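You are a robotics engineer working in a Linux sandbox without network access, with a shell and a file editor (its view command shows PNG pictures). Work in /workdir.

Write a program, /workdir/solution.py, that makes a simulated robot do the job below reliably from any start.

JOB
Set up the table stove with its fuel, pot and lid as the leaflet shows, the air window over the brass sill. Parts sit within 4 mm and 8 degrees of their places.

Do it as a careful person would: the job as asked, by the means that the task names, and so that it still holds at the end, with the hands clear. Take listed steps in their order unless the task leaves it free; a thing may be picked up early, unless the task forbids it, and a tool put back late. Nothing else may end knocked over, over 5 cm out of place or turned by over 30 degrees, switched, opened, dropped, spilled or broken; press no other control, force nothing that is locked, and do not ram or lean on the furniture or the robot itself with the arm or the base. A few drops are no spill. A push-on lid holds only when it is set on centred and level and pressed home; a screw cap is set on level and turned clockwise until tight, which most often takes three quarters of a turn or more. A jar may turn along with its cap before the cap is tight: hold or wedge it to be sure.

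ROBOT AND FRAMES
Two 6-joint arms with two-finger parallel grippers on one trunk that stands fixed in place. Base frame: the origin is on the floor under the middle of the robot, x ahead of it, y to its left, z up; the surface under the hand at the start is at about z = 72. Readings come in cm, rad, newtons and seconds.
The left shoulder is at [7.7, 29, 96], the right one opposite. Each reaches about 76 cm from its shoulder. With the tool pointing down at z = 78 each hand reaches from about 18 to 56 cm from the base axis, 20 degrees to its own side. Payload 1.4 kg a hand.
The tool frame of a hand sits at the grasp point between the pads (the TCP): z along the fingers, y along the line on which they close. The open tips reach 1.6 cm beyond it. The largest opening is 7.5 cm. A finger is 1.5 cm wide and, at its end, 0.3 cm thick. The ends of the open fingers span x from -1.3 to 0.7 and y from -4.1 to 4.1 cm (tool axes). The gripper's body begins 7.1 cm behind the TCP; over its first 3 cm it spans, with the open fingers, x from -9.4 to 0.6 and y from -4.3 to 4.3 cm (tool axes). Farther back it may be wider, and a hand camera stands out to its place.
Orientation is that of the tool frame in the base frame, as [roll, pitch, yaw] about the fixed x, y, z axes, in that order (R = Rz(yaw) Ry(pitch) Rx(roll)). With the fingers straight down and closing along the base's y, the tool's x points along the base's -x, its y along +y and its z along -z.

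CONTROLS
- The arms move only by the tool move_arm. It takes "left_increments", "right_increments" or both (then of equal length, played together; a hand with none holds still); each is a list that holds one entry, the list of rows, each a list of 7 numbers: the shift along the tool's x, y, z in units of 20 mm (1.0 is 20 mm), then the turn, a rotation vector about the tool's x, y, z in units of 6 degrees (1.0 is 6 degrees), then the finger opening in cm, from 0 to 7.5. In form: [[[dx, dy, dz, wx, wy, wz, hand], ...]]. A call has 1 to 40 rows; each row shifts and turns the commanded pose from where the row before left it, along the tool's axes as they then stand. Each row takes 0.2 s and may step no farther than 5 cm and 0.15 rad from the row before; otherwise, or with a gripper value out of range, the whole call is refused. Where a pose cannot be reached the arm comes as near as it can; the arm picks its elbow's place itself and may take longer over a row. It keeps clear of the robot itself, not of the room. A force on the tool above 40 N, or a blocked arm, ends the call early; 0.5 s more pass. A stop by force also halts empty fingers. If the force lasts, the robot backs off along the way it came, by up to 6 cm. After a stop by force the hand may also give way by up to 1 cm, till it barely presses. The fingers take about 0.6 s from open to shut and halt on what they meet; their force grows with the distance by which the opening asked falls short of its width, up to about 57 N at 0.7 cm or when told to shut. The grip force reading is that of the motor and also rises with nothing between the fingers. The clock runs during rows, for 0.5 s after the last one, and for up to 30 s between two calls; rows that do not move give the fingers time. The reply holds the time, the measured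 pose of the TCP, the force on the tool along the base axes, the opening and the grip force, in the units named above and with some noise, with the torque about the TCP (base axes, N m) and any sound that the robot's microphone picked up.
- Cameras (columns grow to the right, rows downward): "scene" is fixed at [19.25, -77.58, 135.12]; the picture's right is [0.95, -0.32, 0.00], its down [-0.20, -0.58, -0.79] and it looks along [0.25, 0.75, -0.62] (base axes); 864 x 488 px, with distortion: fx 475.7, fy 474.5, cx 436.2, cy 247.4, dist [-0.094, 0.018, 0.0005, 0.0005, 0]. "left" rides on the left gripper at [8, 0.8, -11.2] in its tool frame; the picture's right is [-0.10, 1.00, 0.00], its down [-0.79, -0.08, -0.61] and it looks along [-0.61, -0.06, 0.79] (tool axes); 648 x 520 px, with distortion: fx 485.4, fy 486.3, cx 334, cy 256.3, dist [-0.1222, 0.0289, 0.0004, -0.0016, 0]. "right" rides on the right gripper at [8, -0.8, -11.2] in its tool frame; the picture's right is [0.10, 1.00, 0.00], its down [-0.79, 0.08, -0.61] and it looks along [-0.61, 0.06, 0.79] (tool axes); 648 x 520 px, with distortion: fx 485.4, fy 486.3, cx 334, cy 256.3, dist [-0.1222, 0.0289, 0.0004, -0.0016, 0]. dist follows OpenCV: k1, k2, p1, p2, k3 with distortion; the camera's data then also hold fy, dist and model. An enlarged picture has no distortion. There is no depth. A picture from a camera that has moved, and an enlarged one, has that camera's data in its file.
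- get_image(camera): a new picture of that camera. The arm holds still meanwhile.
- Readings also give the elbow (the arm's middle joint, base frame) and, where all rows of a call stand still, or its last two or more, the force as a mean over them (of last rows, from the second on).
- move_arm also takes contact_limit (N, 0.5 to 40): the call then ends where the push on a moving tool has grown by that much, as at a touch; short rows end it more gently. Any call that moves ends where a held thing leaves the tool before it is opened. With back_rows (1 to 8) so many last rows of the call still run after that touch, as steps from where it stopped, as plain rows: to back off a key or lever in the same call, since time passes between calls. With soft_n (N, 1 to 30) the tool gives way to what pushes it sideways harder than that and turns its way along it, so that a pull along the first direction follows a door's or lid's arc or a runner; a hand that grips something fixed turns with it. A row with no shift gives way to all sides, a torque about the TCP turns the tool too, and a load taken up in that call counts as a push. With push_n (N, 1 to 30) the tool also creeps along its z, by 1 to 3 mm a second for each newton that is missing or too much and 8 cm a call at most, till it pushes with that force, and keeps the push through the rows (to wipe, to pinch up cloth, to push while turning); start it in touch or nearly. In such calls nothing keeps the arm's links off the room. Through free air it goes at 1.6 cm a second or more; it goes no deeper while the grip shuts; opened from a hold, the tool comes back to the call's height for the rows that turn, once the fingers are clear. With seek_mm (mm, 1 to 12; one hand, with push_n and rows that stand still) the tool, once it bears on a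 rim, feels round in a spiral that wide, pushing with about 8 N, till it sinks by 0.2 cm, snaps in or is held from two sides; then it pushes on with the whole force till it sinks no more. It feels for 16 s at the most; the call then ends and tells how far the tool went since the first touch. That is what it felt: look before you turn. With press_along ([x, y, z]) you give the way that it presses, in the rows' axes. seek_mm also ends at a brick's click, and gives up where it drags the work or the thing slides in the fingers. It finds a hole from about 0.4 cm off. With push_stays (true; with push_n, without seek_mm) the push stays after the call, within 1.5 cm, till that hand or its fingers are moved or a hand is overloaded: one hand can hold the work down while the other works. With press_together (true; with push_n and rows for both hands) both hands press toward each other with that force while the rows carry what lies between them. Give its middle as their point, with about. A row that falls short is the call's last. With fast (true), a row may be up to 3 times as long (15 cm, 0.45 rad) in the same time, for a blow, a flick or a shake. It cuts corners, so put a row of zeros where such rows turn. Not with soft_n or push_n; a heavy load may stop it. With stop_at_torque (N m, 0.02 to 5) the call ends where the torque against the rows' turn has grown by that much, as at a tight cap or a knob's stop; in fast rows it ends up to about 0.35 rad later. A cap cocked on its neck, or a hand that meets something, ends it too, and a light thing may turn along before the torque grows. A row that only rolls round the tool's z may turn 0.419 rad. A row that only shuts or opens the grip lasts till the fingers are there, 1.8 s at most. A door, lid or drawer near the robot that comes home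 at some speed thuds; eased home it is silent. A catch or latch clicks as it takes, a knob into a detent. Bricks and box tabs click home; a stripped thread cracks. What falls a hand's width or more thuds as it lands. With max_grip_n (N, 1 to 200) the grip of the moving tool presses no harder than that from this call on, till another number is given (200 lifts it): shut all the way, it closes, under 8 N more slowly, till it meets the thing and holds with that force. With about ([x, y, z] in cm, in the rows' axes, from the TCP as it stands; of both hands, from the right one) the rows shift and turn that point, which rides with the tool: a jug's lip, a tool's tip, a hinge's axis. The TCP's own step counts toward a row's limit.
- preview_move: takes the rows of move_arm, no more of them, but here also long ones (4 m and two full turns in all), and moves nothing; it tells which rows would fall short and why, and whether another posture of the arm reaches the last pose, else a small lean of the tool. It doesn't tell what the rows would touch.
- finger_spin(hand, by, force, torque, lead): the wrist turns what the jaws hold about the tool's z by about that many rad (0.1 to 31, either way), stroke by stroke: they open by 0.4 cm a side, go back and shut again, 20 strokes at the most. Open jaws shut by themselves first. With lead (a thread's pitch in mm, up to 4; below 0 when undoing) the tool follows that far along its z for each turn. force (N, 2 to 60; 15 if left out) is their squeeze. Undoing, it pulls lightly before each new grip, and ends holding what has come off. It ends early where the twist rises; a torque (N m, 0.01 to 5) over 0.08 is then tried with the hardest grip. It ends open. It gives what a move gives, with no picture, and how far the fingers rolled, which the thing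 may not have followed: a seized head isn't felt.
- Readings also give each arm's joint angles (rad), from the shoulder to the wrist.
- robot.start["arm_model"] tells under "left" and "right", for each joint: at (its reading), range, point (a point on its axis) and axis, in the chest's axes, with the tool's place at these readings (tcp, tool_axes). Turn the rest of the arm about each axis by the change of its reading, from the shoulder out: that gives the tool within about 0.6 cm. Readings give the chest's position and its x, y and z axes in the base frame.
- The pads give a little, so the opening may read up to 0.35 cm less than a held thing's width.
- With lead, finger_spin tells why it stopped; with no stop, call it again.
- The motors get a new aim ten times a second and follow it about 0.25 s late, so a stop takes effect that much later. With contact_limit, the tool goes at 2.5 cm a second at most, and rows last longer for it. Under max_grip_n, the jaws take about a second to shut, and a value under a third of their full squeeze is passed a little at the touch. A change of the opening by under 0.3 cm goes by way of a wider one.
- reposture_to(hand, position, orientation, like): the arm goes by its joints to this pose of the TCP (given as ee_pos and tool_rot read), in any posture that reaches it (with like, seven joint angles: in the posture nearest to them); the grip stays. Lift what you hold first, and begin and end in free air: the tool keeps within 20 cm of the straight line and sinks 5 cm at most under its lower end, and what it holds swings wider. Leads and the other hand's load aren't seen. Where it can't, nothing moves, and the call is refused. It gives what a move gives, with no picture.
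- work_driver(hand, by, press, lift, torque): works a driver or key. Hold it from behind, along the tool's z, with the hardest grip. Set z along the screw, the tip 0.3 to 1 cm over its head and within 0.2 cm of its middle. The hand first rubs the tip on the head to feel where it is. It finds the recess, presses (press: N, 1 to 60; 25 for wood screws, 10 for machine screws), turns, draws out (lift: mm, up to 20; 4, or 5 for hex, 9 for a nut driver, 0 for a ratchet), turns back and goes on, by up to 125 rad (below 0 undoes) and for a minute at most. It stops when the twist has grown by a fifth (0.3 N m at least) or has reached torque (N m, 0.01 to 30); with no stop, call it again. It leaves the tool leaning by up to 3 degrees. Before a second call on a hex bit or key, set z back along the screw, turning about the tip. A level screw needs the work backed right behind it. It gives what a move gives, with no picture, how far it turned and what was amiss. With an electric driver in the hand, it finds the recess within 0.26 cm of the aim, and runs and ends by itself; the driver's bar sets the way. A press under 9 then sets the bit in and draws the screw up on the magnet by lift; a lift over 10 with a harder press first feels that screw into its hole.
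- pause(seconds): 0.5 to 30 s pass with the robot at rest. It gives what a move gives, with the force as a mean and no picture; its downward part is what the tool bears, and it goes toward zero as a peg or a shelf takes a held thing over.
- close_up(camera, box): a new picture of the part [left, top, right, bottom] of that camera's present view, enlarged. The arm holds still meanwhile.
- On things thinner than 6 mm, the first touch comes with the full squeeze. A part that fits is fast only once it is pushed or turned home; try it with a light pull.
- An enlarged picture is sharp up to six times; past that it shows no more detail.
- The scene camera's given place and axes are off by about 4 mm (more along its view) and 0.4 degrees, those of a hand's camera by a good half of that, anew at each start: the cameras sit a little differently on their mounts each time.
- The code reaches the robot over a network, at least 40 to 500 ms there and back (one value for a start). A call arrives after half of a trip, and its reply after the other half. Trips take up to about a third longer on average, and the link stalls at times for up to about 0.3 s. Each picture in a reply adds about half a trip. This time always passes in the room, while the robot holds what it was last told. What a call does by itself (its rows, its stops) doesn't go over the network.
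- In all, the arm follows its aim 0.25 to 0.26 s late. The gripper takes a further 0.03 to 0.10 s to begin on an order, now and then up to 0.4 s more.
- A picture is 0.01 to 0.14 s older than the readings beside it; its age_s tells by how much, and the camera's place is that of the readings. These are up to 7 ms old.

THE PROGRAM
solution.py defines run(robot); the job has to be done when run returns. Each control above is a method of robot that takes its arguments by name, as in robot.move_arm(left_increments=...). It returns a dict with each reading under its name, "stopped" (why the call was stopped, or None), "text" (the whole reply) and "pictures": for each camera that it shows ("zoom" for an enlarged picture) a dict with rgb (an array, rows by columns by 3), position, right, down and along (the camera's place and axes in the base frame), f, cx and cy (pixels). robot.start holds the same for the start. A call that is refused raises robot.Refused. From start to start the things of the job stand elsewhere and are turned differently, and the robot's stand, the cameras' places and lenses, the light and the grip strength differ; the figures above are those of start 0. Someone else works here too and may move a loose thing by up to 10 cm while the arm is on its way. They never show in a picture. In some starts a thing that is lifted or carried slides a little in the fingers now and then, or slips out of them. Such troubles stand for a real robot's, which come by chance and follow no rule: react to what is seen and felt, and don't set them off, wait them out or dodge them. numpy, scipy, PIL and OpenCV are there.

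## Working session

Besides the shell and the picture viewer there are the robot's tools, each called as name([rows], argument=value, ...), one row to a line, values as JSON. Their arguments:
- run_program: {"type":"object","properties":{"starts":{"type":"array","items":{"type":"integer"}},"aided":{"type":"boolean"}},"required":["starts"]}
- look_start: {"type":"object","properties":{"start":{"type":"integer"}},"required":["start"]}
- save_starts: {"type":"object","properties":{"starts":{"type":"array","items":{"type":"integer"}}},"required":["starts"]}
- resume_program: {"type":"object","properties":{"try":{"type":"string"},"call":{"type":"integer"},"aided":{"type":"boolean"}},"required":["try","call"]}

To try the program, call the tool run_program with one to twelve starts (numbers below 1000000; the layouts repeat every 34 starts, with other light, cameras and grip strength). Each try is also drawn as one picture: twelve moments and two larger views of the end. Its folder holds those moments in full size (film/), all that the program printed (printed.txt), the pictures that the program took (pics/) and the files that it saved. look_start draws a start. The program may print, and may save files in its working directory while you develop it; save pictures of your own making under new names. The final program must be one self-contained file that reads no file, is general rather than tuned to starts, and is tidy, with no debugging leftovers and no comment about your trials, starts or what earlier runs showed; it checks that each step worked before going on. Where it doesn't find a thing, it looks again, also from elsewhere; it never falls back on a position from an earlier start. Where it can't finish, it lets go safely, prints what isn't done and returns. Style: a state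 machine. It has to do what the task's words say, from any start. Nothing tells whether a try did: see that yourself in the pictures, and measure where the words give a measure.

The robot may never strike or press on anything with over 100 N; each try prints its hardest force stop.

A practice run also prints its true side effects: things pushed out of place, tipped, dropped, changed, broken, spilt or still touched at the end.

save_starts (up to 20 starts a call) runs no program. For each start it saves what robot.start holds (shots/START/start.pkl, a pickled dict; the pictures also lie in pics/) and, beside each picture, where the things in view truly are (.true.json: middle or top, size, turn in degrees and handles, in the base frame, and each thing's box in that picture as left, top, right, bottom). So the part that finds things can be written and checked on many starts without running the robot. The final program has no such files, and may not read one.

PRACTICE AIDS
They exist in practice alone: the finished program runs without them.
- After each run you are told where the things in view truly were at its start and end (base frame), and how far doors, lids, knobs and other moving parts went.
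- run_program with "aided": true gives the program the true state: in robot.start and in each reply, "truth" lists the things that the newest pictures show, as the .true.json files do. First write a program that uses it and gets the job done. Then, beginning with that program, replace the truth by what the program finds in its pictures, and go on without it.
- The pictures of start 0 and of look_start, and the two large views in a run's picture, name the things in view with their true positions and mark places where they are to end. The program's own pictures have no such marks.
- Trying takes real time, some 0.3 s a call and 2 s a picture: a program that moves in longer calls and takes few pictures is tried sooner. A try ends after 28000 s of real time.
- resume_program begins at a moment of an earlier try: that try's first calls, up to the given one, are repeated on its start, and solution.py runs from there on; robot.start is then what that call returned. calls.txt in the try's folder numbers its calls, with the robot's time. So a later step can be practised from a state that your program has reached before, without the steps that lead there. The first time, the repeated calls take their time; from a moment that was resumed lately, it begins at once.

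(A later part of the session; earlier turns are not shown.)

```bash
cd /workdir; cat dev/src/e_parts.py dev/src/g_eyes.py
```

```text
# --------------------------------------------------------------------------------------
# The parts. Each stands on z = 0; the base's sill and the stove's window look along -y
# --------------------------------------------------------------------------------------

TABLE = 72.0


def base_shape():
    frame = [(6.1, 1.6), (6.97, 1.6), (6.97, 2.25), (6.28, 2.25), (6.1, 2.05)]
    return Shape([block((-8.8, 8.8), (-8.8, 8.8), (0.1, 1.6), radius=0.2),
                  *(solid([(side * out, out, z) for out, z in frame for side in (-1, 1)], k) for k in range(4)),
                  block((-1.8, 1.8), (-6.07, -4.84), (1.6, 2.8), radius=0.08),
                  Lathe([(0, 1.6), (0.48, 1.6), (0.48, 4.25), (0.28, 4.7), (0, 4.7)], smooth=(2,))])


def stove_shape():
    solids = [block((-6, -2.03), (-6, -4.8), (0, 3.05)), block((2.03, 4.8), (-6, -4.8), (0, 3.05))]
    for k in range(4):
        solids.append(block((-6, 4.8), (-6, -4.8), (0 if k else 3.05, 7.4), k))
        for end, side in ((-6, -1), (4.8, 1)):
            merlon = [(end, 7.4), (end, 8.2), (side * 0.58, 8.2), (side * 0.42, 8.04), (side * 0.42, 7.4)]
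            solids.append(solid([(x, y, z) for x, z in merlon for y in (-6, -4.8)], k))
    return Shape(solids)


@dataclass
class Looks:
    """How to tell a thing in a picture. Colours are brightness, blueness and greenness against the table's."""
    colour: tuple
    tolerance: tuple
    patch: np.ndarray           # points that show this colour, however the thing is turned
    surround: np.ndarray        # points that do not
    yaws: tuple = (0,)          # turns to try, in degrees
    mark: tuple = None          # corners of a box round the edges that only its front has
    mark_points: int = 0        # so many of those edges' points have to be in view


@dataclass
class Hold:
    """How to grip a part."""
    spots: list                 # where the pads meet it: (x, y, heading of the tool, bank of the jaws)
    tip: float                  # height of the finger tips
    width: float
    force: float
    weight: float
    steepest: int = 45          # degrees by which the fingers may lean


@dataclass
class Seat:
    """Where a part belongs on its support: the heights of its foot, and the turns at which it fits."""
    support: str
    rest: float
    entry: float                # from here down, the support guides it
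    yaws: tuple
    guide: float                # radius of the edge that has to go in


@dataclass
class Part:
    shape: Shape
    looks: Looks
    hold: Hold = None
    seat: Seat = None


ANY_YAW, QUARTERS = tuple(range(0, 360, 15)), (0, 90, 180, 270)


def across(headings):
    return [(0, 0, heading * DEG, 0) for heading in headings]


def by_wall(radius, bearings, flare=0.0):
    return [(radius * np.cos(bearing * DEG), radius * np.sin(bearing * DEG), (bearing + side * 90) * DEG, side * flare)
            for bearing in bearings for side in (-1, 1)]


def rings(*circles):
    return np.vstack([ring(radius, height) for radius, height in circles])


def leaflet_face(ups, sideways):
    return np.array([(15 * up, y, 26.5 * up) for up in ups for y in sideways])


PARTS = {
    "base": Part(
        base_shape(),
        Looks((-0.24, 0.73, -0.08), (0.25, 0.16, 0.06), rings((3.5, 1.6), (7.9, 1.6)), ring(13, 0), (0, 30, 60),
              ((-1.9, -6.2, 2.3), (1.9, -4.7, 2.9)), 14)),
    "pan": Part(
        Shape([Lathe([(0.55, 0), (4.4, 0), (4.4, 0.78), (4.15, 0.78), (4.15, 0.27), (1.3, 0.27), (1.3, 1.8),
                      (0.55, 1.8)])]),
        Looks((0.38, 0.47, -0.08), (0.4, 0.22, 0.05), rings((2.6, 0.4), (3.8, 0.5)), ring(5.5, 0.3)),
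        Hold(across(ANY_YAW), 0.65, 2.6, 30, 1.2), Seat("base", 1.6, 4.7, ANY_YAW, 0.55)),
    "cup": Part(
        Shape([Lathe([(0, 0), (1.6, 0), (1.6, 1.76), (2.45, 1.76), (2.45, 3.1), (2.24, 3.1), (2.04, 2.9),
                      (2.04, 2.0), (0, 2.0)])]),
        Looks((-0.1, -0.25, 0.09), (0.45, 0.27, 0.06), rings((1, 2.6), (2, 2.8)), ring(4, 2)),
        Hold(across(ANY_YAW), 1.4, 4.9, 30, 1.2), Seat("pan", 1.8, 3.1, ANY_YAW, 0.55)),
    "tablet": Part(
        Shape([Lathe([(0, 0), (1.9, 0), (1.9, 1.3), (1.88, 2.3), (1.78, 2.4), (0, 2.4)], smooth=(3,))]),
        Looks((0.26, 1.1, 0.01), (0.3, 0.17, 0.08), rings((0.7, 2.3), (1.5, 2.2)), ring(3.2, 2)),
        Hold(across(ANY_YAW), 1.25, 3.8, 20, 0.3), Seat("cup", 2.0, 3.1, ANY_YAW, 1.9)),
    "stove": Part(
        stove_shape(),
        Looks((0.07, 0.42, -0.01), (0.35, 0.18, 0.04), rings((5.5, 7.8), (5.5, 4)), ring(10.5, 4), (0, 30, 60),
              ((-2.2, -6.1, -0.1), (2.2, -4.7, 3.2)), 32),
        Hold(by_wall(5.4, QUARTERS), 5.3, 1.2, 200, 3.5), Seat("base", 1.6, 2.8, (0,), 6.0)),
    "trivet": Part(
        Shape([Lathe([(2.24, 0), (2.88, 0), (2.88, 1.6), (2.43, 1.6), (2.24, 1.4)]),
               *(block((2.6, 6.3), (-0.36, 0.36), (0, 1.6), k, 0.1) for k in range(4))]),
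        Looks((-0.62, 0.62, -0.08), (0.27, 0.17, 0.06), ring(2.55, 1.1, 32), rings((0.5, 0.8), (5, 0.8)), (0, 30, 60)),
        Hold(across((45, 135, 225, 315)), 0.4, 5.76, 40, 1.0), Seat("stove", 7.4, 8.2, QUARTERS, 5.4)),
    "pot": Part(
        Shape([Lathe([(0, 0), (2.1, 0), (2.1, 0.5), (3.8, 0.5), (5.78, 1.27), (6.6, 2.68), (6.8, 5.7), (6.4, 5.7),
                      (6.25, 2.8), (5.5, 1.57), (3.8, 0.9), (0, 0.9)], smooth=(3, 4, 5, 8, 9, 10))]),
        Looks((-0.73, 0.69, -0.07), (0.3, 0.17, 0.06), rings((3, 4), (6, 4.5)), ring(8.5, 3.5)),
        Hold(by_wall(6.53, ANY_YAW, 3.5 * DEG), 3.4, 0.4, 200, 3.0), Seat("trivet", 1.1, 1.6, ANY_YAW, 2.1)),
    "lid": Part(
        Shape([Lathe([(0, 0), (6.2, 0), (6.2, 0.78), (7.1, 0.78), (7.1, 1.6), (0, 1.6)]),
               block((-5.5, 5.5), (-0.7, 0.7), (1.6, 3.8), radius=0.08)]),
        Looks((-0.17, 0.32, -0.1), (0.22, 0.16, 0.04), rings((3, 1.6), (6.3, 1.5)), ring(8.5, 1),
              (0, 30, 60, 90, 120, 150)),
        Hold([(x, 0, heading, 0) for x in (0, -1.5, 1.5, -3, 3) for heading in (0, np.pi)], 2.0, 1.4, 200, 1.0, 75),
        Seat("pot", 4.92, 5.7, (0, 180), 6.2)),
    "leaflet": Part(
        Shape([solid([(x + thick, y, z) for x, z in ((0, 0), (15, 26.5)) for thick in (0, 0.3) for y in (-21, 21)])]),
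        Looks((0.38, 0.65, -0.03), (0.3, 0.16, 0.06), leaflet_face((0.06, 0.25, 0.5, 0.9), (-19, -12, -4, 4, 12, 19)),
              np.vstack([leaflet_face((0.1, 0.3, 0.5), (-24, 24)), grid((-2.5,), range(-18, 19, 6), (0,))]),
              (-20, 0, 20))),
}
ORDER = [name for name, part in PARTS.items() if part.seat]


# --------------------------------------------------------------------------------------
# Looking: follow the known parts from picture to picture, and find the missing ones
# --------------------------------------------------------------------------------------

FAIR_SCORE, GOOD_SCORE = 0.3, 0.43
COLOUR_AXES = np.array([[1 / 3, 1 / 3, 1 / 3], [-1, 0, 1], [-0.5, 1, -0.5]], np.float32).T
WOOD, WOOD_TOLERANCE = (0, 0.03, -0.01), (0.3, 0.1, 0.035)
TABLE_XS, TABLE_YS = np.arange(12, 78, 0.7), np.arange(-64, 58, 0.7)


def bell(colours, middle, tolerance):
    return np.exp(-0.5 * (((colours - np.float32(middle)) / np.float32(tolerance)) ** 2).sum(-1))


class Blockers:
    """All that may stand between a camera and a part."""

    def __init__(self, belief, camera):
        self.solids = [(name, PARTS[name].shape, frame, 0.15) for name, frame in belief.things().items()]
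        self.solids.append((None, SHOULDERS, np.eye(4), 0.5))
        for side, arm in belief.arms.items():
            grow = 0.15 if side == camera else 0.3
            for shape in (PALM, *finger_solids(arm.width)):
                self.solids.append((side, shape, belief.pose(side), grow))
        balls = np.vstack([belief.body(side) for side in belief.arms if side != camera])
        self.balls = balls[balls[:, 3] > 1.25]

    def hide(self, eye, points, but=()):
        hidden = passes_through(eye, points, self.balls[:, :3], self.balls[:, 3] + 0.5)
        for name, shape, frame, grow in self.solids:
            if name not in but:
                hidden |= shape.hides(apply(inverse(frame), eye), apply(inverse(frame), points), grow)
        return hidden


class Shot:
    """One picture, with what was believed when it was taken."""

    def __init__(self, belief, camera, picture):
        self.belief, self.camera, self.view = belief, camera, View(picture)

    def frame(self):
        return self.belief.viewpoint(self.camera, self.view).pose

    def seen(self, name):
        return self.belief.seen_from(self.camera, self.view, name)

    def fit(self, name, box=None):
        frame, blockers = self.frame(), Blockers(self.belief, self.camera)
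        return EdgeFit(self.view, PARTS[name].shape,
                       lambda spots: blockers.hide(frame[:3, 3], apply(frame, spots), but=[name]), box)

    def accept(self, name, match):
        self.belief.update(self.camera, self.view, name, match, PARTS[name].shape.extent)

    @cached_property
    def clear(self):
        """Where the robot itself does not cover the table."""
        rows, columns = self.view.valid.shape
        pixels = grid(np.arange(3, columns, 6), np.arange(3, rows, 6), [0])[:, :2]
        frame, rays = self.frame(), np.c_[(pixels - self.view.centre) / self.view.f, np.ones(len(pixels))]
        hidden = Blockers(self.belief, self.camera).hide(frame[:3, 3], apply(frame, 200 * rays), but=PARTS)
        hidden = cv2.dilate(hidden.reshape(-1, len(range(3, rows, 6))).T.astype(np.uint8), np.ones((3, 3)))
        return self.view.valid & (cv2.resize(hidden, (columns, rows), interpolation=cv2.INTER_NEAREST) == 0)

    @cached_property
    def colours(self):
        """The picture's colours against that of the table top."""
        at = self.view.indices(apply(inverse(self.frame()), grid(range(22, 62), range(-40, 34), [TABLE])))
        tones = self.view.tone[at][self.clear[at]]
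        tones = tones[(tones[:, 0] > tones[:, 1]) & (tones[:, 0] > tones[:, 2] + 0.25)]
        return (self.view.tone - (np.median(tones, axis=0) if len(tones) > 20 else (5.15, 5.05, 4.7))) @ COLOUR_AXES

    def likeness(self, looks):
        own = bell(self.colours, looks.colour, looks.tolerance)
        return own / (own + bell(self.colours, WOOD, WOOD_TOLERANCE) + 0.05)

    def vacant(self, name, places, known):
        """Whether the middle of the thing could be at these places, for all that stands around."""
        looks, free = PARTS[name].looks, np.ones(len(places), bool)
        middles, radius = places + looks.patch.mean(axis=0) * [1, 1, 0], length(looks.patch[:, :2]).min()
        for other in known:
            spots = apply(inverse(self.belief.pose(other)), middles + Z)
            free &= PARTS[other].shape.distance(spots) > min(radius, 3.0)
        return free

    def has_colour(self, name, relative):
        looks = PARTS[name].looks
        at = self.view.indices(apply(relative, looks.patch))
        colours = self.colours[at][self.clear[at]]
        return len(colours) > 5 and bell(np.median(colours, axis=0), looks.colour, looks.tolerance) > 0.15

    def candidates(self, name, known):
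        """The few places on the table where the colours are most like this thing's."""
        looks, likeness = PARTS[name].looks, self.likeness(PARTS[name].looks)
        places, into_camera = grid(TABLE_XS, TABLE_YS, [TABLE]), inverse(self.frame())
        means = []
        for points in (looks.patch, looks.surround):
            at = self.view.indices(apply(into_camera, places)[:, None] + points @ into_camera[:3, :3].T)
            count = self.clear[at].sum(1)
            means.append((likeness[at] * self.clear[at]).sum(1) / np.maximum(count, 0.6 * len(points)))
        response = means[0] - 0.7 * means[1]
        response[~self.vacant(name, places, known)] = 0
        table = cv2.GaussianBlur(response.reshape(len(TABLE_XS), -1), (0, 0), 0.8)
        peaks = np.flatnonzero((table >= cv2.dilate(table, np.ones((9, 9)))) & (table > 0.25))
        return places[peaks[np.argsort(-table.ravel()[peaks])[:3]]]

    def discover(self, name, known):
        """The best match for a thing that may stand anywhere on the table, and its pose there."""
        part, fit, best = PARTS[name], self.fit(name), (Match(None), None)
        eye = self.belief.viewpoint(self.camera, self.view)
        for place, yaw in itertools.product(self.candidates(name, known), part.looks.yaws):
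            guess = upright(*place, yaw * DEG)
            seen = eye.inverse() @ Estimate(guess, 0 * eye.slope)
            sight = unit(inverse(seen.pose)[:3, 3])
            firmness = np.linalg.inv(self.belief.doubt(seen) + spread(10, 0.05, 0.003, 0.18))
            firmness[:3, :3] += (np.eye(3) - np.outer(sight, sight)) / (0.4 + 0.07 * part.shape.radius) ** 2
            match = fit.match(seen.pose, np.linalg.inv(firmness))
            if match.share > 0.5 and match.score > best[0].score and self.has_colour(name, match.pose):
                found = eye.pose @ match.pose
                best = match, upright(*found[:2, 3], TABLE, yaw_of(found))
        return best

    def front_votes(self, name):
        """For each of a thing's four sides, whether this picture speaks for (1) or against (-1) its being the front."""
        looks, relative, votes = PARTS[name].looks, self.seen(name).pose, np.zeros(4)
        fit = self.fit(name, looks.mark)
        for quarter in range(4 if self.view.f / length(relative[:3, 3]) > 7 else 0):
            turned = relative @ upright(0, 0, 0, quarter * np.pi / 2)
            if len(fit.visible(turned)[0]) >= looks.mark_points:
                score = fit.refine(turned, turned, np.eye(6) * 1e6, (1.0,)).score
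                votes[quarter] = int(score > 0.48) - int(score < 0.36)
        return votes


class Eyes:
    def __init__(self, robot, belief):
        self.robot, self.belief = robot, belief
        self.missing, self.witnesses = set(PARTS), {name: set() for name in PARTS}
        self.votes = {name: np.zeros(4) for name, part in PARTS.items() if part.looks.mark is not None}

    def knows(self, name, witnesses=1):
        """Whether so many cameras have seen the thing where it stands and, if it has a front, which side that is."""
        votes = self.votes.get(name, np.array([1, 0, 0, 0]))
        return (name not in self.missing and len(self.witnesses[name]) >= witnesses
                and votes[0] >= max(0, votes[1:].max() + 1))

    def calibrate(self, side, picture):
        """Learns from the fingers how the hand's camera sits on its mount."""
        shot = Shot(self.belief, side, picture)
        seen, fingers = shot.seen(side), finger_outline(self.belief.arms[side].width)
        fit = EdgeFit(shot.view, fingers, lambda spots: np.zeros(len(spots), bool))
        match = fit.match(seen.pose, self.belief.doubt(seen))
        if match.score > GOOD_SCORE:
            self.belief.update(side, shot.view, side, match, fingers.extent)

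    def picture(self, camera, points=None):
        """A new picture, enlarged to these points if they fill little of the view."""
        lens = self.robot.start["pictures"][camera]
        size, middle = np.array(lens["rgb"].shape[1::-1]), np.array([lens["cx"], lens["cy"]])
        if points is not None:
            spots = apply(inverse(self.belief.pose(camera + " camera")), points)
            pixels = np.clip(spots[:, :2] / np.maximum(spots[:, 2:], 1) * lens["f"] + middle, 0, size)
            half = size * max(1 / 12, ((np.ptp(pixels, axis=0) / 2 + 15) / size).max())
            if half[0] < 0.42 * size[0]:
                centre = np.clip((pixels.min(axis=0) + pixels.max(axis=0)) / 2, half, size - half)
                box = [int(edge) for edge in (*(centre - half), *(centre + half))]
                return self.robot.close_up(camera=camera, box=box)["pictures"]["zoom"]
        return self.robot.get_image(camera=camera)["pictures"][camera]

    def look(self, camera, focus=(), zoom=False):
        """Takes a picture and returns the things recognised in it; those in `focus` may have shifted."""
        things = self.belief.things()
        points = np.vstack([apply(things[name], PARTS[name].shape.points) for name in focus]) if zoom else None
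        return self.study(camera, self.picture(camera, points), focus)

    def study(self, camera, picture, focus=()):
        self.belief.catch_up()
        shot = Shot(self.belief, camera, picture)
        names = sorted(self.belief.things(), key=lambda name: (name == "leaflet", -PARTS[name].shape.extent))
        seen = {name for name in names if self.track(shot, name, name in focus)}
        seen |= self.find_missing(shot)
        for name in seen:
            self.witnesses[name].add(camera)
        for name in seen & set(self.votes):
            if self.belief.parents[name] is None and self.votes[name][0] < 3:
                self.votes[name] += shot.front_votes(name)
                quarter = self.votes[name].argmax()
                self.votes[name] = np.roll(self.votes[name], -quarter)
                self.belief.turn_about_z(name, quarter * np.pi / 2)
        return seen

    def track(self, shot, name, restless):
        parent = self.belief.parents[name]
        jolt = PUSHED if parent is None else IN_HAND * 2 if parent in self.belief.arms else SET_DOWN
        seen, fit = shot.seen(name), shot.fit(name)
        doubt = self.belief.doubt(seen) + spread(0.03, 0.03, 0.004, 0.005)
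        match = fit.match(seen.pose, doubt)
        if match.share < 0.2:
            return False
        if restless or match.score < GOOD_SCORE:
            wider = fit.match(seen.pose, doubt + jolt)
            miss = difference(seen.pose, wider.pose)
            if wider.score > max(GOOD_SCORE - 0.05, match.score - 0.02) and miss @ np.linalg.solve(doubt, miss) > 25:
                self.belief.loosen(name, jolt)
                match = wider
        if match.score < (FAIR_SCORE if len(self.witnesses[name]) > 1 else GOOD_SCORE):
            if match.share > 0.6 and parent is None:
                self.missing.add(name)
            return False
        self.belief.loosen(name, jolt / 400)
        shot.accept(name, match)
        self.missing.discard(name)
        return True

    def find_missing(self, shot):
        found = set()
        known = set(self.belief.things()) - self.missing
        finds = {name: shot.discover(name, known) for name in self.missing}
        for name in sorted(finds, key=lambda name: -finds[name][0].score):
            match, place = finds[name]
            if match.score < GOOD_SCORE or not shot.vacant(name, place[None, :3, 3], known | found)[0]:
                continue
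            self.belief.attach(name, None, place, ANYWHERE)
            shot.accept(name, match)
            self.missing.discard(name)
            self.witnesses[name].clear()
            found.add(name)
            if name in self.votes:
                self.votes[name][:] = 0
        return found
```

View /workdir/runs/014_start1/film.png

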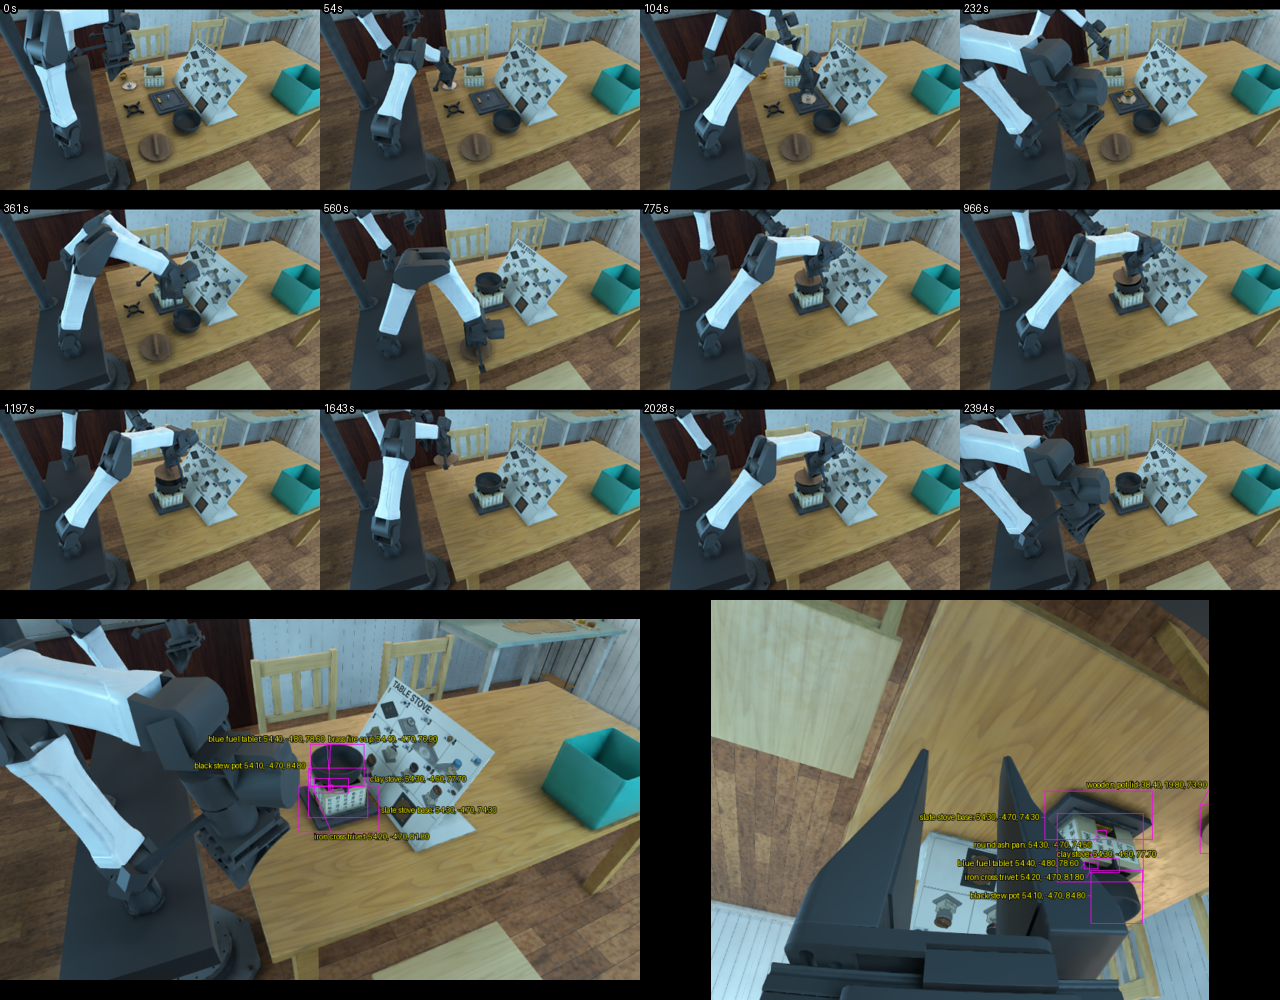

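```bash
cd /workdir; export OMP_NUM_THREADS=1 OPENBLAS_NUM_THREADS=1; cat dev/replay.py; sed -n 345,400p runs/014_start1/log.txt | cut -c1-200; grep -n "!!" runs/014_start*/log.txt | cut -c1-160
```

```text
"""replay.py RUN [calls to draw...]: runs the run's own solution.py on its recorded replies"""
import sys,os,pickle,numpy as np,cv2
def unpack(r):
    if isinstance(r,str): return r
    out=dict(r); out['pictures']={k:{**p,'rgb':cv2.imdecode(p['rgb'],-1)} for k,p in r['pictures'].items()}; return out
class Stop(BaseException): pass
class Replay:
    class Refused(Exception): pass
    def __init__(s,run,last=None): s.log=pickle.load(open(f'/workdir/runs/{run}/record.pkl','rb')); s.start=unpack(s.log[0][2]); s.i=0; s.last_=last
    def __getattr__(s,name):
        def call(**kw):
            s.i+=1
            if s.i>=len(s.log) or s.last_ and s.i>s.last_: raise Stop('end')
            n,k,r=s.log[s.i]
            if n!=name or k.get('camera')!=kw.get('camera'): raise Stop('diverged at %d: %s vs %s'%(s.i,n,name))
            if isinstance(r,str): raise s.Refused(r)
            return unpack(r)
        return call
def rgb_of(v): return np.clip(np.exp(v.tone)-25,0,255).astype(np.uint8)
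def overlay(v,items,scale=1,gamma=.7):
    im=cv2.resize((255*(rgb_of(v)[...,::-1]/255.)**gamma).astype(np.uint8),None,fx=scale,fy=scale,interpolation=cv2.INTER_CUBIC)
    for spots,col in items:
        for u in (v.project(spots)+.5)*scale-.5:
            if abs(u).max()<1e4: cv2.circle(im,(int(u[0]*16),int(u[1]*16)),14,col,-1,cv2.LINE_AA,4)
    return im
def tile(ims,n,path='/workdir/dev/m.png'):
    h=max(i.shape[0] for i in ims); w=max(i.shape[1] for i in ims)
    ims=[np.pad(i,((0,h-i.shape[0]),(0,w-i.shape[1]),(0,0))) for i in ims]
    while len(ims)%n: ims.append(ims[0]*0)
    cv2.imwrite(path,np.vstack([np.hstack(ims[i:i+n]) for i in range(0,len(ims),n)]))
def replay(run,last=None,hook=None,src=None,echo=False):
    G={'__name__':'sol'}; import types; m=types.ModuleType('sol'); sys.modules['sol']=m; G=m.__dict__
    exec(compile(open(src or f'/workdir/runs/{run}/solution.py').read(),'sol','exec'),G)
    G['ECHO']=echo
    if hook: G['HOOK']=lambda *a: hook(G,*a)
    rec=G['Recorder'](Replay(run,last)); G['_pack']=lambda r:r; job=G['Job'](rec); G['instrument'](job,rec)
    try: job.run()
    except Stop as e: print('stop:',e)
    return G,job,rec
def draw(G,job,camera,picture,scale=1):
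    shot=G['Shot'](job.belief,camera,picture); items=[]
    for n in job.belief.things():
        rel=shot.seen(n).pose; pts=shot.fit(n).visible(rel)[0]
        items.append((G['apply'](rel,pts),(0,0,255) if n in job.eyes.missing else (0,255,0) if job.todo and n!=job.todo[0] else (255,0,255)))
    return overlay(shot.view,items,scale)
if __name__=='__main__':
    want=[int(a) for a in sys.argv[2:]]; ims=[]; sc=float(os.environ.get('SCALE',1))
    def hook(G,job,rec,camera,picture):
        if len(rec.log)-1 in want:
            im=draw(G,job,camera,picture,sc); cv2.putText(im,'%d %s'%(len(rec.log)-1,camera),(8,22),0,.7,(255,255,0),2); ims.append(im)
    replay(sys.argv[1],max(want),hook,os.environ.get('SRC'),bool(os.environ.get('ECHO')))
    tile(ims,min(len(ims),int(os.environ.get('COLS',2))))
   down miss [-0.19 -0.01 -0.29]
   offs mean [-0.2   0.   -0.28] max xy 0.20 z -0.30..-0.27 trim [ -2.1    9.53 -33.11  23.15   2.11  -6.09] F [9.2, 1.0, 0.0]
   down miss [-0.01 -0.05 -0.16]
   offs mean [-0.03 -0.05 -0.16] max xy 0.06 z -0.19..-0.12 trim [ -1.72   7.7  -31.71  21.69   2.5   -6.18] F [10.6, 1.4, -0.2]
LOWER ['lid'] call 347 t=790 real=1273
   offs mean [-0.03 -0.05  1.17] max xy 0.06 z 1.14..1.21 trim [ -1.72   7.7  -31.71  21.69   2.5   -6.18] F [10.6, 1.4, -0.2]
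   look 350 right f485 li0.58/0.7   rel [-0.04 -0.01 14.54] true [ 0.  -0.1 14.5] tilt 0.7/0
   look 351 left f775 li0.58/0.8   rel [-0.02 -0.05 14.52] true [ 0.  -0.1 14.5] tilt 0.6/0
  !! Setback the base is not where it was
RECOVER ['lid'] call 351 t=793 real=1285
CARRY ['lid'] call 352 t=797 real=1292
   look 356 right f485 po0.67/0.4 li0.49/0.8   rel [-0.34 -0.2  16.8 ] true [-0.3 -0.2 16.8] tilt 0.6/1
   look 357 left f824 po0.65/0.5 li0.50/0.8   rel [-0.32 -0.19 16.82] true [-0.3 -0.2 16.8] tilt 0.4/1
ALIGN ['lid'] call 357 t=810 real=1317
   down miss [-0.21  0.08 -0.51]
   look 359 right f485 po0.55/0.4 li0.46/0.8   rel [-0.4   0.1  15.26] true [-0.4  0.1 15.3] tilt 0.6/1
   look 360 left f824 po0.76/0.3 li0.55/0.8 le0.54/0.2   rel [-0.41  0.13 15.21] true [-0.4  0.1 15.3] tilt 0.6/1
   down miss [-0.25  0.   -0.3 ]
   offs mean [-0.28 -0.   -0.3 ] max xy 0.28 z -0.37..-0.23 trim [ -1.1    5.02 -22.16  16.86   4.18  -3.22] F [8.7, 1.6, 0.4]
   down miss [-0.11  0.01 -0.39]
   offs mean [-0.12  0.01 -0.39] max xy 0.12 z -0.40..-0.37 trim [ -1.02   6.17 -29.93  22.14   5.39  -1.57] F [10.3, 1.0, -0.7]
   down miss [-0.06 -0.04 -0.38]
   offs mean [-0.06 -0.04 -0.37] max xy 0.08 z -0.38..-0.37 trim [ -0.72   7.8  -38.24  28.38   5.85  -0.98] F [9.5, 1.5, 0.7]
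   down miss [ 0.02 -0.02  0.57]
   offs mean [ 0.04 -0.03  0.57] max xy 0.05 z 0.52..0.61 trim [ -1.04   8.2  -30.56  21.     4.25   0.74] F [8.2, 2.2, 0.5]
   down miss [-0.11  0.04 -0.14]
   offs mean [-0.12  0.02 -0.14] max xy 0.13 z -0.18..-0.10 trim [ -1.76   7.99 -31.38  20.61   3.06  -0.13] F [7.7, 1.6, -1.0]
LOWER ['lid'] call 365 t=837 real=1356
   offs mean [-0.12  0.02  1.19] max xy 0.13 z 1.15..1.23 trim [ -1.76   7.99 -31.38  20.61   3.06  -0.13] F [7.7, 1.6, -1.0]
   look 368 right f485 li0.58/0.7   rel [-0.05  0.05 14.49] true [ 0.   0.  14.5] tilt 0.4/0
   look 369 left f824 li0.60/0.7 le0.54/0.2   rel [-0.04  0.04 14.46] true [ 0.   0.  14.5] tilt 0.3/0
  !! Setback the base is not where it was
RECOVER ['lid'] call 369 t=841 real=1369
CARRY ['lid'] call 370 t=845 real=1378
   look 374 right f485 li0.49/0.8   rel [-16.27  28.65  17.18] true [-16.2  28.4  16.5] tilt 0.5/1
   look 375 left f1156 ba0.47/0.2 li0.45/0.2   rel [-15.64  27.73  16.79] true [-16.2  28.4  16.5] tilt 1.7/1
ALIGN ['lid'] call 376 t=867 real=1412
   down miss [-0.23  0.15  0.17]
   look 378 right f485 li0.54/0.8   rel [-15.6   28.31   1.14] true [-16.1  28.7   0.7] tilt 1.2/1
   look 379 left f652 po0.64/0.3 li0.62/0.8 le0.52/0.4   rel [-16.08  28.14   0.81] true [-16.1  28.7   0.7] tilt 1.0/1
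   down miss [-0.19 -0.14 -0.21]
   offs mean [-0.2  -0.16 -0.22] max xy 0.26 z -0.26..-0.19 trim [ -3.87   4.73 -11.75  10.71   0.62   2.79] F [-4.0, -5.1, 1.2]
   down miss [-0.09 -0.08 -0.03]
   offs mean [-0.1  -0.08 -0.03] max xy 0.13 z -0.05..-0.01 trim [ -3.83   5.64 -13.62  10.94   1.31   2.28] F [-3.5, -4.8, 1.4]
   down miss [-0.17 -0.05 -0.07]
   offs mean [-0.19 -0.05 -0.08] max xy 0.19 z -0.10..-0.05 trim [ -4.39   6.32 -15.52  11.18   1.55   1.41] F [-4.4, -4.7, 1.0]
   down miss [-0.24 -0.02 -0.12]
   offs mean [-0.24 -0.04 -0.13] max xy 0.24 z -0.16..-0.10 trim [ -6.     6.57 -16.84  10.58  -0.51   0.49] F [-5.0, -4.9, 1.8]
   down miss [0.04 0.02 0.11]
   offs mean [0.04 0.04 0.13] max xy 0.05 z 0.09..0.16 trim [ -5.51   7.5  -18.1   12.58   0.86   0.69] F [-4.0, -5.2, 1.7]
LOWER ['lid'] call 384 t=890 real=1449
   offs mean [0.04 0.04 1.46] max xy 0.05 z 1.42..1.49 trim [ -5.51   7.5  -18.1   12.58   0.86   0.69] F [-4.0, -5.2, 1.7]
   look 387 right f485 li0.50/0.8   rel [-15.72  27.99  -0.28] true [-15.7  28.5  -0.4] tilt 0.6/0
   look 388 left f622 po0.69/0.4 li0.62/0.8 le0.55/0.4   rel [-15.74  27.93  -0.31] true [-15.7  28.5  -0.4] tilt 0.6/0
   offs mean [0.07 0.19 0.12] max xy 0.20 z 0.05..0.19 trim [ -5.51   7.5  -18.1   12.58   0.86   0.69] F [2.1, 3.3, -0.8]
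RELEASE ['lid'] call 388 t=894 real=1458
runs/014_start1/log.txt:274:  !! Setback the base is not where it was
runs/014_start1/log.txt:295:  !! Setback the base is not where it was
runs/014_start1/log.txt:353:  !! Setback the base is not where it was
runs/014_start1/log.txt:376:  !! Setback the base is not where it was
runs/014_start1/log.txt:420:  !! Interrupted the right arm is held up
runs/014_start1/log.txt:441:  !! Setback the base is not where it was
runs/014_start1/log.txt:517:  !! Setback the base is not where it was
runs/014_start1/log.txt:536:  !! Setback the base is not where it was
runs/014_start1/log.txt:545:  !! Setback the base is not where it was
runs/014_start1/log.txt:614:  !! Setback the base is not where it was
runs/014_start1/log.txt:635:  !! Setback the base is not where it was
runs/014_start1/log.txt:644:  !! Setback the base is not where it was
runs/014_start1/log.txt:706:  !! Setback the base is not where it was
runs/014_start1/log.txt:727:  !! Setback the base is not where it was
runs/014_start1/log.txt:750:  !! Setback the base is not where it was
runs/014_start1/log.txt:830:  !! Setback the base is not where it was
runs/014_start1/log.txt:851:  !! Setback the base is not where it was
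runs/014_start1/log.txt:915:  !! Setback the base is not where it was
runs/014_start1/log.txt:945:  !! Setback the base is not where it was
runs/014_start1/log.txt:1010:  !! Setback the base is not where it was
runs/014_start1/log.txt:1031:  !! Setback the base is not where it was
runs/014_start1/log.txt:1034:  !! Interrupted the right arm is held up
runs/014_start1/log.txt:1039:  !! Setback the base is not where it was
runs/014_start1/log.txt:1077:  !! Interrupted the left arm is held up
runs/014_start4/log.txt:281:  !! Setback the base is not where it was
runs/014_start4/log.txt:304:  !! Setback the base is not where it was
runs/014_start4/log.txt:360:  !! Setback the base is not where it was
runs/014_start4/log.txt:377:  !! Setback the base is not where it was
runs/014_start4/log.txt:443:  !! Setback the base is not where it was
runs/014_start4/log.txt:460:  !! Setback the base is not where it was
runs/014_start4/log.txt:517:  !! Interrupted stopped in row 9 (right hand): the held thing left the tool; the commanded pose is now the measured one
runs/014_start4/log.txt:551:  !! Setback the base is not where it was
runs/014_start4/log.txt:574:  !! Setback the base is not where it was
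runs/014_start4/log.txt:639:  !! Setback the base is not where it was
runs/014_start4/log.txt:656:  !! Setback the base is not where it was
runs/014_start4/log.txt:665:  !! Setback the base is not where it was
runs/014_start4/log.txt:730:  !! Setback the base is not where it was
runs/014_start4/log.txt:747:  !! Setback the base is not where it was
runs/014_start4/log.txt:812:  !! Setback the base is not where it was
runs/014_start4/log.txt:831:  !! Setback the base is not where it was
runs/014_start4/log.txt:887:  !! Setback the base is not where it was
runs/014_start4/log.txt:904:  !! Setback the base is not where it was
runs/014_start4/log.txt:995:  !! Interrupted stopped in row 9 (right hand): the held thing left the tool; the commanded pose is now the measured one
```

```bash
cd /workdir; cat dev/src/h_plan.py dev/src/i_hands.py
```

```text
# --------------------------------------------------------------------------------------
# Planning: grips, routes and viewpoints, all in true poses and true joint angles
# --------------------------------------------------------------------------------------

FINGER_ROOM = 0.95      # between an open finger and the part
HIGH = 11.0             # an empty hand passes above every loose part
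HOVER = 0.55            # a part is lined up this far above its entry
ARMS_APART = 5.0
CLEAR_SIGHT = 18 * DEG  # from the tool's axis to the middle of what the fingers leave of the camera's view


def grips(part):
    """Tool poses in the part's axes that hold it, and a cost for each."""
    hold, poses, costs = part.hold, [], []
    pad = np.array([-0.2, 0, 1.6]) - np.array([0.1, 0, 0.5]) * min(2.5, part.shape.height - hold.tip)
    tips = np.array([(x, 0, FINGER[0, 0]) for x in FINGER[0, 1:3]])
    nearest = min(np.hypot(x, y) for x, y, _, _ in hold.spots)
    for (x, y, heading, bank), tilt in itertools.product(hold.spots, np.arange(-10, hold.steepest + 1, 5) * DEG):
        tool = tool_pose((x, y, 0), heading, tilt, bank) @ shift(-pad)
        poses.append(shift(Z * (hold.tip - apply(tool, tips)[:, 2].min())) @ tool)
        costs.append(np.hypot(1, (tilt - 15 * DEG) / (20 * DEG)) - 1 + 0.3 * (np.hypot(x, y) - nearest))
    return np.array(poses), np.array(costs)


def part_balls(part):
    points = part.shape.points
    _, first = np.unique(np.round(points / 1.5), axis=0, return_index=True)
    return np.c_[points[first], np.full(len(first), 0.1)]


@dataclass
class Plan:
    side: str
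    grip: np.ndarray    # the tool in the part's axes
    goal: np.ndarray    # the part at the end
    cost: float
    final: bool = True


class Planner:
    def __init__(self, belief):
        self.belief = belief
        self.table = None
        self.grips = {name: grips(PARTS[name]) for name in ORDER}

    def stack(self):
        """The base and what stands on it."""
        return {"base"} | {name for name in ORDER if self.belief.parents.get(name) in PARTS}

    def seats(self, name, yaws=None):
        """The poses at which the part sits right, or would but for its turn."""
        seat = PARTS[name].seat
        support = self.belief.pose(seat.support)
        yaw = yaw_of(self.belief.pose("base") if name == "lid" else support)
        return np.array([upright(*apply(support, Z * seat.rest), yaw + angle * DEG) for angle in yaws or seat.yaws])

    def obstacles(self, but=()):
        return [(PARTS[name].shape, frame) for name, frame in self.belief.things().items()
                if name not in but and self.belief.parents[name] not in self.belief.arms]

    @staticmethod
    def gap(balls, obstacles):
        return min((shape.distance(apply(inverse(frame), balls[:, :3])) - balls[:, 3]).min()
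                   for shape, frame in obstacles)

    def gap_to_robot(self, side, balls, other_goal=None):
        """The room left to the trunk and to the other arm, as it stands and on its way to `other_goal`."""
        other = self.belief.body(other_side(side))
        if other_goal is not None:
            other = np.vstack([other, self.belief.body(other_side(side), other_goal)])
        apart = length(balls[:, None, :3] - other[:, :3]) - balls[:, 3:] - other[:, 3]
        return min(apart.min() - ARMS_APART, self.gap(balls, [(SHOULDERS, np.eye(4))]))

    def crowding(self, name, tool):
        """A cost for how near the open hand comes to other things on its way down to this pose."""
        hand = moved(tool, hand_balls(min(OPEN, PARTS[name].hold.width + 2 * FINGER_ROOM)))
        hand = np.vstack([hand + [0, 0, rise, 0] for rise in (0, 3, 7)])
        fingers, bulk = hand[hand[:, 3] < 1.25], hand[hand[:, 3] >= 1.25]
        on_stack = length(tool[:2, 3] - self.belief.pose("base")[:2, 3]) < 8
        fixed = [(SHOULDERS, np.eye(4))]
        gap = min(self.gap(fingers, fixed + self.obstacles({name} | (self.stack() if on_stack else set()))),
                  self.gap(bulk, fixed + self.obstacles({name})) - 0.5, (bulk[:, 2] - bulk[:, 3]).min() - TABLE - 0.5)
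        return 6 * np.exp(-gap / 0.6) if gap > 0.25 else np.inf

    def strain(self, side, tools, rises):
        kin = self.belief.arms[side].kin
        return np.max([kin.strain(self.belief.readings(side, kin.solve(shift(Z * rise) @ tools)))
                       for rise in rises], axis=0)

    def options(self, name, side, start, goals):
        """The arm's costs of moving the part to each goal (rows) with each grip (columns)."""
        poses, costs = self.grips[name]
        seat = PARTS[name].seat
        to_clear = seat.entry - seat.rest + 2.5 if name != "stove" else 8.0
        turns = np.abs(wrap(np.array([yaw_of(goal) for goal in goals]) - yaw_of(start)))
        return (costs + self.strain(side, start @ poses, (0, 6)) + 0.15 * turns[:, None]
                + 1.5 * self.strain(side, goals[:, None] @ poses, (0, to_clear)))

    def transfer(self, name, start, goals, shunned=()):
        """The cheapest way to take the part from `start` to one of the goals in a single grip."""
        poses, sides = self.grips[name][0], list(self.belief.arms)
        costs = np.array([self.options(name, side, start, goals) for side in sides])
        for side, grip in shunned:
            costs[sides.index(side)] += 1.5 * (np.abs(poses - grip).max(axis=(1, 2)) < 0.3)
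        best, crowded = None, {}
        for index in np.argsort(costs, axis=None)[:1500]:
            if costs.flat[index] >= (best.cost - 0.1 if best else np.inf):
                break
            arm, goal, grip = np.unravel_index(index, costs.shape)
            plan = Plan(sides[arm], poses[grip], goals[goal], costs.flat[index])
            for tool in (start @ plan.grip, plan.goal @ plan.grip):
                key = np.round(tool, 2).tobytes()
                if key not in crowded:
                    crowded[key] = self.crowding(name, tool)
                plan.cost += crowded[key]
            if plan.cost < (best.cost - 0.1 if best else np.inf) and self.can_carry(name, start, plan):
                best = plan
        return best

    def can_carry(self, name, start, plan):
        ends = self.belief.arms[plan.side].kin.solve(np.array([start, plan.goal]) @ plan.grip)
        return self.route(plan.side, *ends, PARTS[name].hold.width, name, inverse(plan.grip), alone=True) is not None

    def note_table(self):
        """Wherever things stand, and between them, there is table."""
        rims = [apply(frame, PARTS[name].shape.points)[:, :2] for name, frame in self.belief.things().items()]
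        self.table = ConvexHull(np.vstack(rims)).equations

    def free_spots(self, name):
        """Places on the table with room for this part, roomiest first, and the room at each."""
        shape = PARTS[name].shape
        spots = grid(np.arange(22, 60, 1.5), np.arange(-45, 45, 1.5), [TABLE])
        spots = spots[(spots[:, :2] @ self.table[:, :2].T + self.table[:, 2]).max(axis=1) < -0.7 * shape.radius]
        rim = rings((shape.radius, 1), (shape.radius / 2, 1), (shape.radius, shape.height), (0, 1))
        rooms = np.min([other.distance(apply(inverse(frame), spots[:, None] + rim)).min(axis=1)
                        for other, frame in self.obstacles({name})], axis=0)
        chosen = []
        for index in np.argsort(-rooms)[:(rooms > 1.0).sum()]:
            if all(length(spots[index] - spot) > 5 for spot, _ in chosen):
                chosen.append((spots[index], rooms[index]))
        return chosen

    def relay(self, name, start, shunned):
        """A move to a stop from which a second grip takes the part to its seat. The lid can stop on the pot."""
        seats, sides, stops = self.seats(name), list(self.belief.arms), []
        spots = [(seats[0, :3, 3], np.inf)] if name == "lid" else self.free_spots(name)
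        for spot, room in spots:
            turned = np.array([upright(*spot, yaw * DEG) for yaw in ANY_YAW])
            for goals in [turned] if PARTS[name].seat.yaws == ANY_YAW else turned[:, None]:
                cost = sum(min(self.options(name, side, *leg).min() for side in sides)
                           for leg in ((start, goals), (goals[0], seats)))
                stops.append((cost + 3 * np.exp(-room / 1.5), goals))
        plans = []
        for cost, goals in sorted(stops, key=lambda stop: stop[0])[:30]:
            plan = np.isfinite(cost) and len(plans) < 4 and self.transfer(name, start, goals, shunned)
            onward = plan and self.transfer(name, plan.goal, seats)
            if onward:
                plans.append(Plan(plan.side, plan.grip, plan.goal, plan.cost + onward.cost, final=False))
        return min(plans, key=lambda plan: plan.cost, default=None)

    def plan(self, name, shunned):
        start = self.belief.pose(name)
        direct = self.transfer(name, start, self.seats(name), shunned)
        if direct and (direct.cost < 3 or self.belief.parents[name]):
            return direct
        relay = self.relay(name, start, shunned)
        return relay if not direct or relay and relay.cost + 1 < direct.cost else direct

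    def set_aside(self, name, side, choice):
        """A plan that takes a held part to a free spot on the table; each `choice` gives another."""
        grip, start, kin = inverse(self.belief.links[name]), self.belief.pose(name), self.belief.arms[side].kin
        plans = [Plan(side, grip, upright(*spot, yaw_of(start) + yaw * DEG), 3 * np.exp(-room / 1.5), final=False)
                 for spot, room in self.free_spots(name) for yaw in ANY_YAW]
        for plan in plans:
            plan.cost += self.strain(side, plan.goal @ grip, (0, 5))
            plan.cost += self.crowding(name, plan.goal @ grip) if plan.cost < 10 else np.inf
        plans = sorted((plan for plan in plans if plan.cost < np.inf), key=lambda plan: plan.cost)[:20]
        plans = [plan for plan in plans if self.can_carry(name, start, plan)]
        return plans[choice % len(plans)] if plans else None

    def sweep(self, side, start, goal, carried, bow):
        """Tool poses along a line, bent aside by `bow`; a carried part stays level."""
        kin = self.belief.arms[side].kin
        ends = [kin.forward(q) @ (np.eye(4) if carried is None else carried) for q in (start, goal)]
        count = int(max(length(ends[1][:3, 3] - ends[0][:3, 3]) / 1.5, np.abs(goal - start).max() / 0.08)) + 2
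        shares = np.linspace(0, 1, count)
        frames = np.array([kin.forward(start + share * (goal - start)) for share in shares])
        if carried is not None:
            leans = [turn_vector(turn(-Z * yaw_of(end)) @ end[:3, :3]) for end in ends]
            frames = np.array([pose(turn(Z * yaw_of(frame @ carried)) @ turn(lean))
                               for frame, lean in zip(frames, np.linspace(*leans, count))])
        frames[:, :3, 3] = np.linspace(ends[0][:3, 3], ends[1][:3, 3], count) + np.outer(np.sin(np.pi * shares), bow)
        return frames if carried is None else frames @ inverse(carried)

    def lifted(self, tools, balls, obstacles, margin, floor):
        """The same way, raised just over all that stands in it, with upright first and last legs."""
        centres = balls[:, :3] @ tools[:, :3, :3].transpose(0, 2, 1) + tools[:, None, :3, 3]
        needs = [TABLE + floor + balls[:, 3] - centres[..., 2]]
        needs += [shape.roof(apply(inverse(frame), centres), balls[:, 3] + margin) for shape, frame in obstacles]
        heights = tools[:, 2, 3] + np.max(needs, axis=(0, 2)).clip(0)
        steps = np.abs(np.subtract.outer(*[np.arange(len(tools))] * 2))
        rises = (heights - 0.9 * (steps - 1).clip(0)).max(axis=1) - tools[:, 2, 3]
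        first, last = (np.linspace(0, rise, int(rise / 1.5) + 2)[:-1] for rise in rises[[0, -1]])
        return np.array([shift(Z * rise) @ tools[0] for rise in first]
                        + [shift(Z * rise) @ tool for rise, tool in zip(rises, tools)]
                        + [shift(Z * rise) @ tools[-1] for rise in last[::-1]])

    def route(self, side, start, goal, width, name=None, carried=None, alone=False):
        """Joint angles from `start` to `goal` for an empty hand, or for one with the named part at `carried`."""
        kin, hand = self.belief.arms[side].kin, hand_balls(width)
        balls = hand if name is None else np.vstack([hand, moved(carried, part_balls(PARTS[name]))])
        obstacles = self.obstacles({name})
        inward = unit((kin.origin - kin.forward((start + goal) / 2)[:3, 3]) * [1, 1, 0])
        for margin, bow in itertools.product((2.2, 1.4, 0.8), (0 * X, 7 * inward, 7 * X, 15 * inward)):
            tools = self.sweep(side, start, goal, carried, bow)
            tools = self.lifted(tools, balls, obstacles, margin, margin if name else HIGH * margin / 2.2)
            path = kin.solve(tools)
            reached = kin.margin(self.belief.readings(side, path)) > 0.04
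            reached[[0, -1]] = True
            if name and not reached.all():
                continue
            for column in path.T:
                column[~reached] = np.interp(np.flatnonzero(~reached), np.flatnonzero(reached), column[reached])
            if np.abs(np.diff(path, axis=0)).max() < 0.5 and self.passable(side, path, reached, balls, alone):
                return path
        return None

    def passable(self, side, path, reached, balls, alone):
        """Checks a path against the robot, and against the things where it had to leave its planned line."""
        kin, gaps = self.belief.arms[side].kin, []
        for q, as_planned in zip(path, reached):
            hand = moved(kin.forward(q), balls)
            gaps.append(self.gap(hand, [(SHOULDERS, np.eye(4))]) if alone else
                        self.gap_to_robot(side, np.vstack([hand, link_balls(kin, q)[4:]])))
            if not as_planned and min(self.gap(hand, self.obstacles()), (hand[:, 2] - hand[:, 3]).min() - TABLE) < 0.8:
                return False
        return min(gaps) > min(1.0, gaps[0] - 0.3, gaps[-1] - 0.3)

    def viewpoints(self, side, points, distance, slope, bearing=None, other_goal=None):
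        """Postures, best first, from which the hand's camera sees these points with little in between."""
        kin, target = self.belief.arms[side].kin, (points.min(axis=0) + points.max(axis=0)) / 2
        outward = np.arctan2(*(target - kin.origin)[1::-1])
        mount = self.belief.links[side + " camera"][:3, 3]
        trials = grid(outward + np.arange(-75, 76, 15) * DEG, slope + np.arange(-10, 41, 10) * DEG,
                      distance + np.array([-4, 0, 5, 10]))
        tools = np.array([tool_pose(target - far * turn(Z * heading) @ turn(Y * dip) @ X, heading,
                                    np.pi / 2 - dip - CLEAR_SIGHT) @ shift(-mount) for heading, dip, far in trials])
        postures = kin.solve(tools)
        costs = (0.4 * self.strain(side, tools, (0,)) + ((trials[:, 1] - slope) / 0.45) ** 2
                 + ((trials[:, 2] - distance) / 12) ** 2)
        if bearing is not None:
            costs += (wrap(trials[:, 0] - bearing) / 0.8) ** 2
        blockers, obstacles, found = Blockers(self.belief, side), self.obstacles(), []
        for index in np.argsort(costs)[:min(70, np.isfinite(costs).sum())]:
            hand = moved(tools[index], hand_balls(OPEN))
            room = min(self.gap(hand, obstacles), (hand[:, 2] - hand[:, 3]).min() - TABLE - HIGH + 4,
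                       self.gap_to_robot(side, np.vstack([hand, link_balls(kin, postures[index])[4:]]), other_goal))
            if room > 2.5:
                hidden = blockers.hide(apply(tools[index], mount), points, but=[side, *self.stack()])
                found.append((costs[index] + 4 * hidden.mean() + 2 * np.exp(-room / 2), index))
        return [postures[index] for _, index in sorted(found)]


def other_side(side):
    return "left" if side == "right" else "right"


# --------------------------------------------------------------------------------------
# Taking the hands to true poses
# --------------------------------------------------------------------------------------

RUN_UP = 1.5
LEAD_IN = np.array([0.009, 0.015, 0.015, 0.015, 0.015, 0.015])
PARKED = {"left": tool_pose((22, 42, 101), -0.35, 0.2), "right": tool_pose((22, -42, 101), 0.35, 0.2)}


class Setback(Exception):
    """A step did not work."""


class Hands:
    def __init__(self, belief, planner):
        self.belief, self.planner, self.arms = belief, planner, belief.arms
        self.trim = {side: np.zeros(6) for side in self.arms}
        self.tries = dict.fromkeys(self.arms, 0)

    def readings(self, side, tool, rises):
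        """The joint readings that put the tool so far above this pose."""
        kin = self.arms[side].kin
        path = self.belief.readings(side, kin.solve(np.array([shift(Z * rise) @ tool for rise in rises])))
        if kin.margin(path).min() < 0:
            raise Setback("the pose is out of reach")
        return path

    def go(self, side, goal):
        """Takes an arm and its load to these true joint angles, if there is a clear route."""
        arm, name, start = self.arms[side], self.belief.held_by(side), self.belief.true_angles(side)
        if arm.kin.margin(self.belief.readings(side, goal)) < 0.02:
            return False
        path = self.planner.route(side, start, goal, arm.width, name, self.belief.links.get(name))
        if path is not None:
            self.trim[side], self.tries[side] = np.zeros(6), 0
            arm.travel(self.belief.readings(side, path), 2.0 if name else 3.5)
            if np.any(np.abs(self.belief.true_angles(side) - goal) > 1.5 * arm.band(goal) + 0.03):
                arm.tuned = False
                raise Interrupted(f"the {side} arm is held up")
        return path is not None

    def go_to(self, side, tools):
        """Goes to the first of these tool poses that it can, with the other arm out of the way if need be."""
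        goals = self.arms[side].kin.solve(np.array(tools))
        if not any(self.go(side, goal) for goal in goals):
            self.park(other_side(side))
            if not any(self.go(side, goal) for goal in goals):
                raise Setback("there is no clear route")

    def park(self, side):
        goal = self.arms[side].kin.solve(PARKED[side])
        if np.abs(goal - self.belief.true_angles(side)).max() > 0.15 and not self.belief.held_by(side):
            self.go(side, goal)

    def face(self, side, points, distance, slope, **options):
        """Points a free hand's camera at these points."""
        return any(self.go(side, q) for q in self.planner.viewpoints(side, points, distance, slope, **options)[:5])

    def rise(self, side, height):
        """Goes straight up, as far as the arm reaches."""
        arm, tool = self.arms[side], self.belief.pose(side)
        tools = np.array([shift(Z * rise) @ tool for rise in np.linspace(0, height, int(height / 0.5) + 2)])
        path = self.belief.readings(side, arm.kin.solve(tools))
        path = path[np.minimum.accumulate(arm.kin.margin(path)) > 0]
        if len(path):
            arm.travel(path, 1.0)

    def come_down(self, side, tool, run_up=RUN_UP, lead_in=0.0, relax=True):
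        """Comes down on a pose from above, each time in the same way, so that its miss can be led ahead."""
        arm, (top, goal) = self.arms[side], self.readings(side, tool, (run_up, 0))
        back = np.where(top - goal < -0.004, -1, 1) * np.maximum(np.abs(top - goal), lead_in)
        aim = goal + self.trim[side]
        up = np.linspace(arm.q, aim + back, int(np.abs(aim + back - arm.q).max() / 0.02) + 3)[1:]
        arm.follow([*up, up[-1], *np.linspace(aim + back, aim, int(run_up / 0.5) + 6)[1:]], relax)
        self.tries[side] += 1
        self.trim[side] += np.clip((goal - arm.q) * max(0.35, 1.4 / (1 + self.tries[side])), -0.015, 0.015)

    def sink(self, side, tool, start, end, push=0.0):
        """Goes on down, slowly, from one height over this pose to another."""
        rises = np.linspace(start, end, int((start - end) / 0.2) + 3)[1:]
        self.arms[side].follow(self.readings(side, tool, rises) + self.trim[side], relax=False, push=push)
```

```bash
cd /workdir; export OMP_NUM_THREADS=1 OPENBLAS_NUM_THREADS=1; time timeout 560 python3 dev/replay.py 014_start1 267 273 344 351
```

```text
Trouble in LOWER: the base is not where it was
Trouble in LOWER: the base is not where it was
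Trouble in LOWER: the base is not where it was
stop: end
real	1m3.483s
user	1m0.970s
sys	0m2.241s
```

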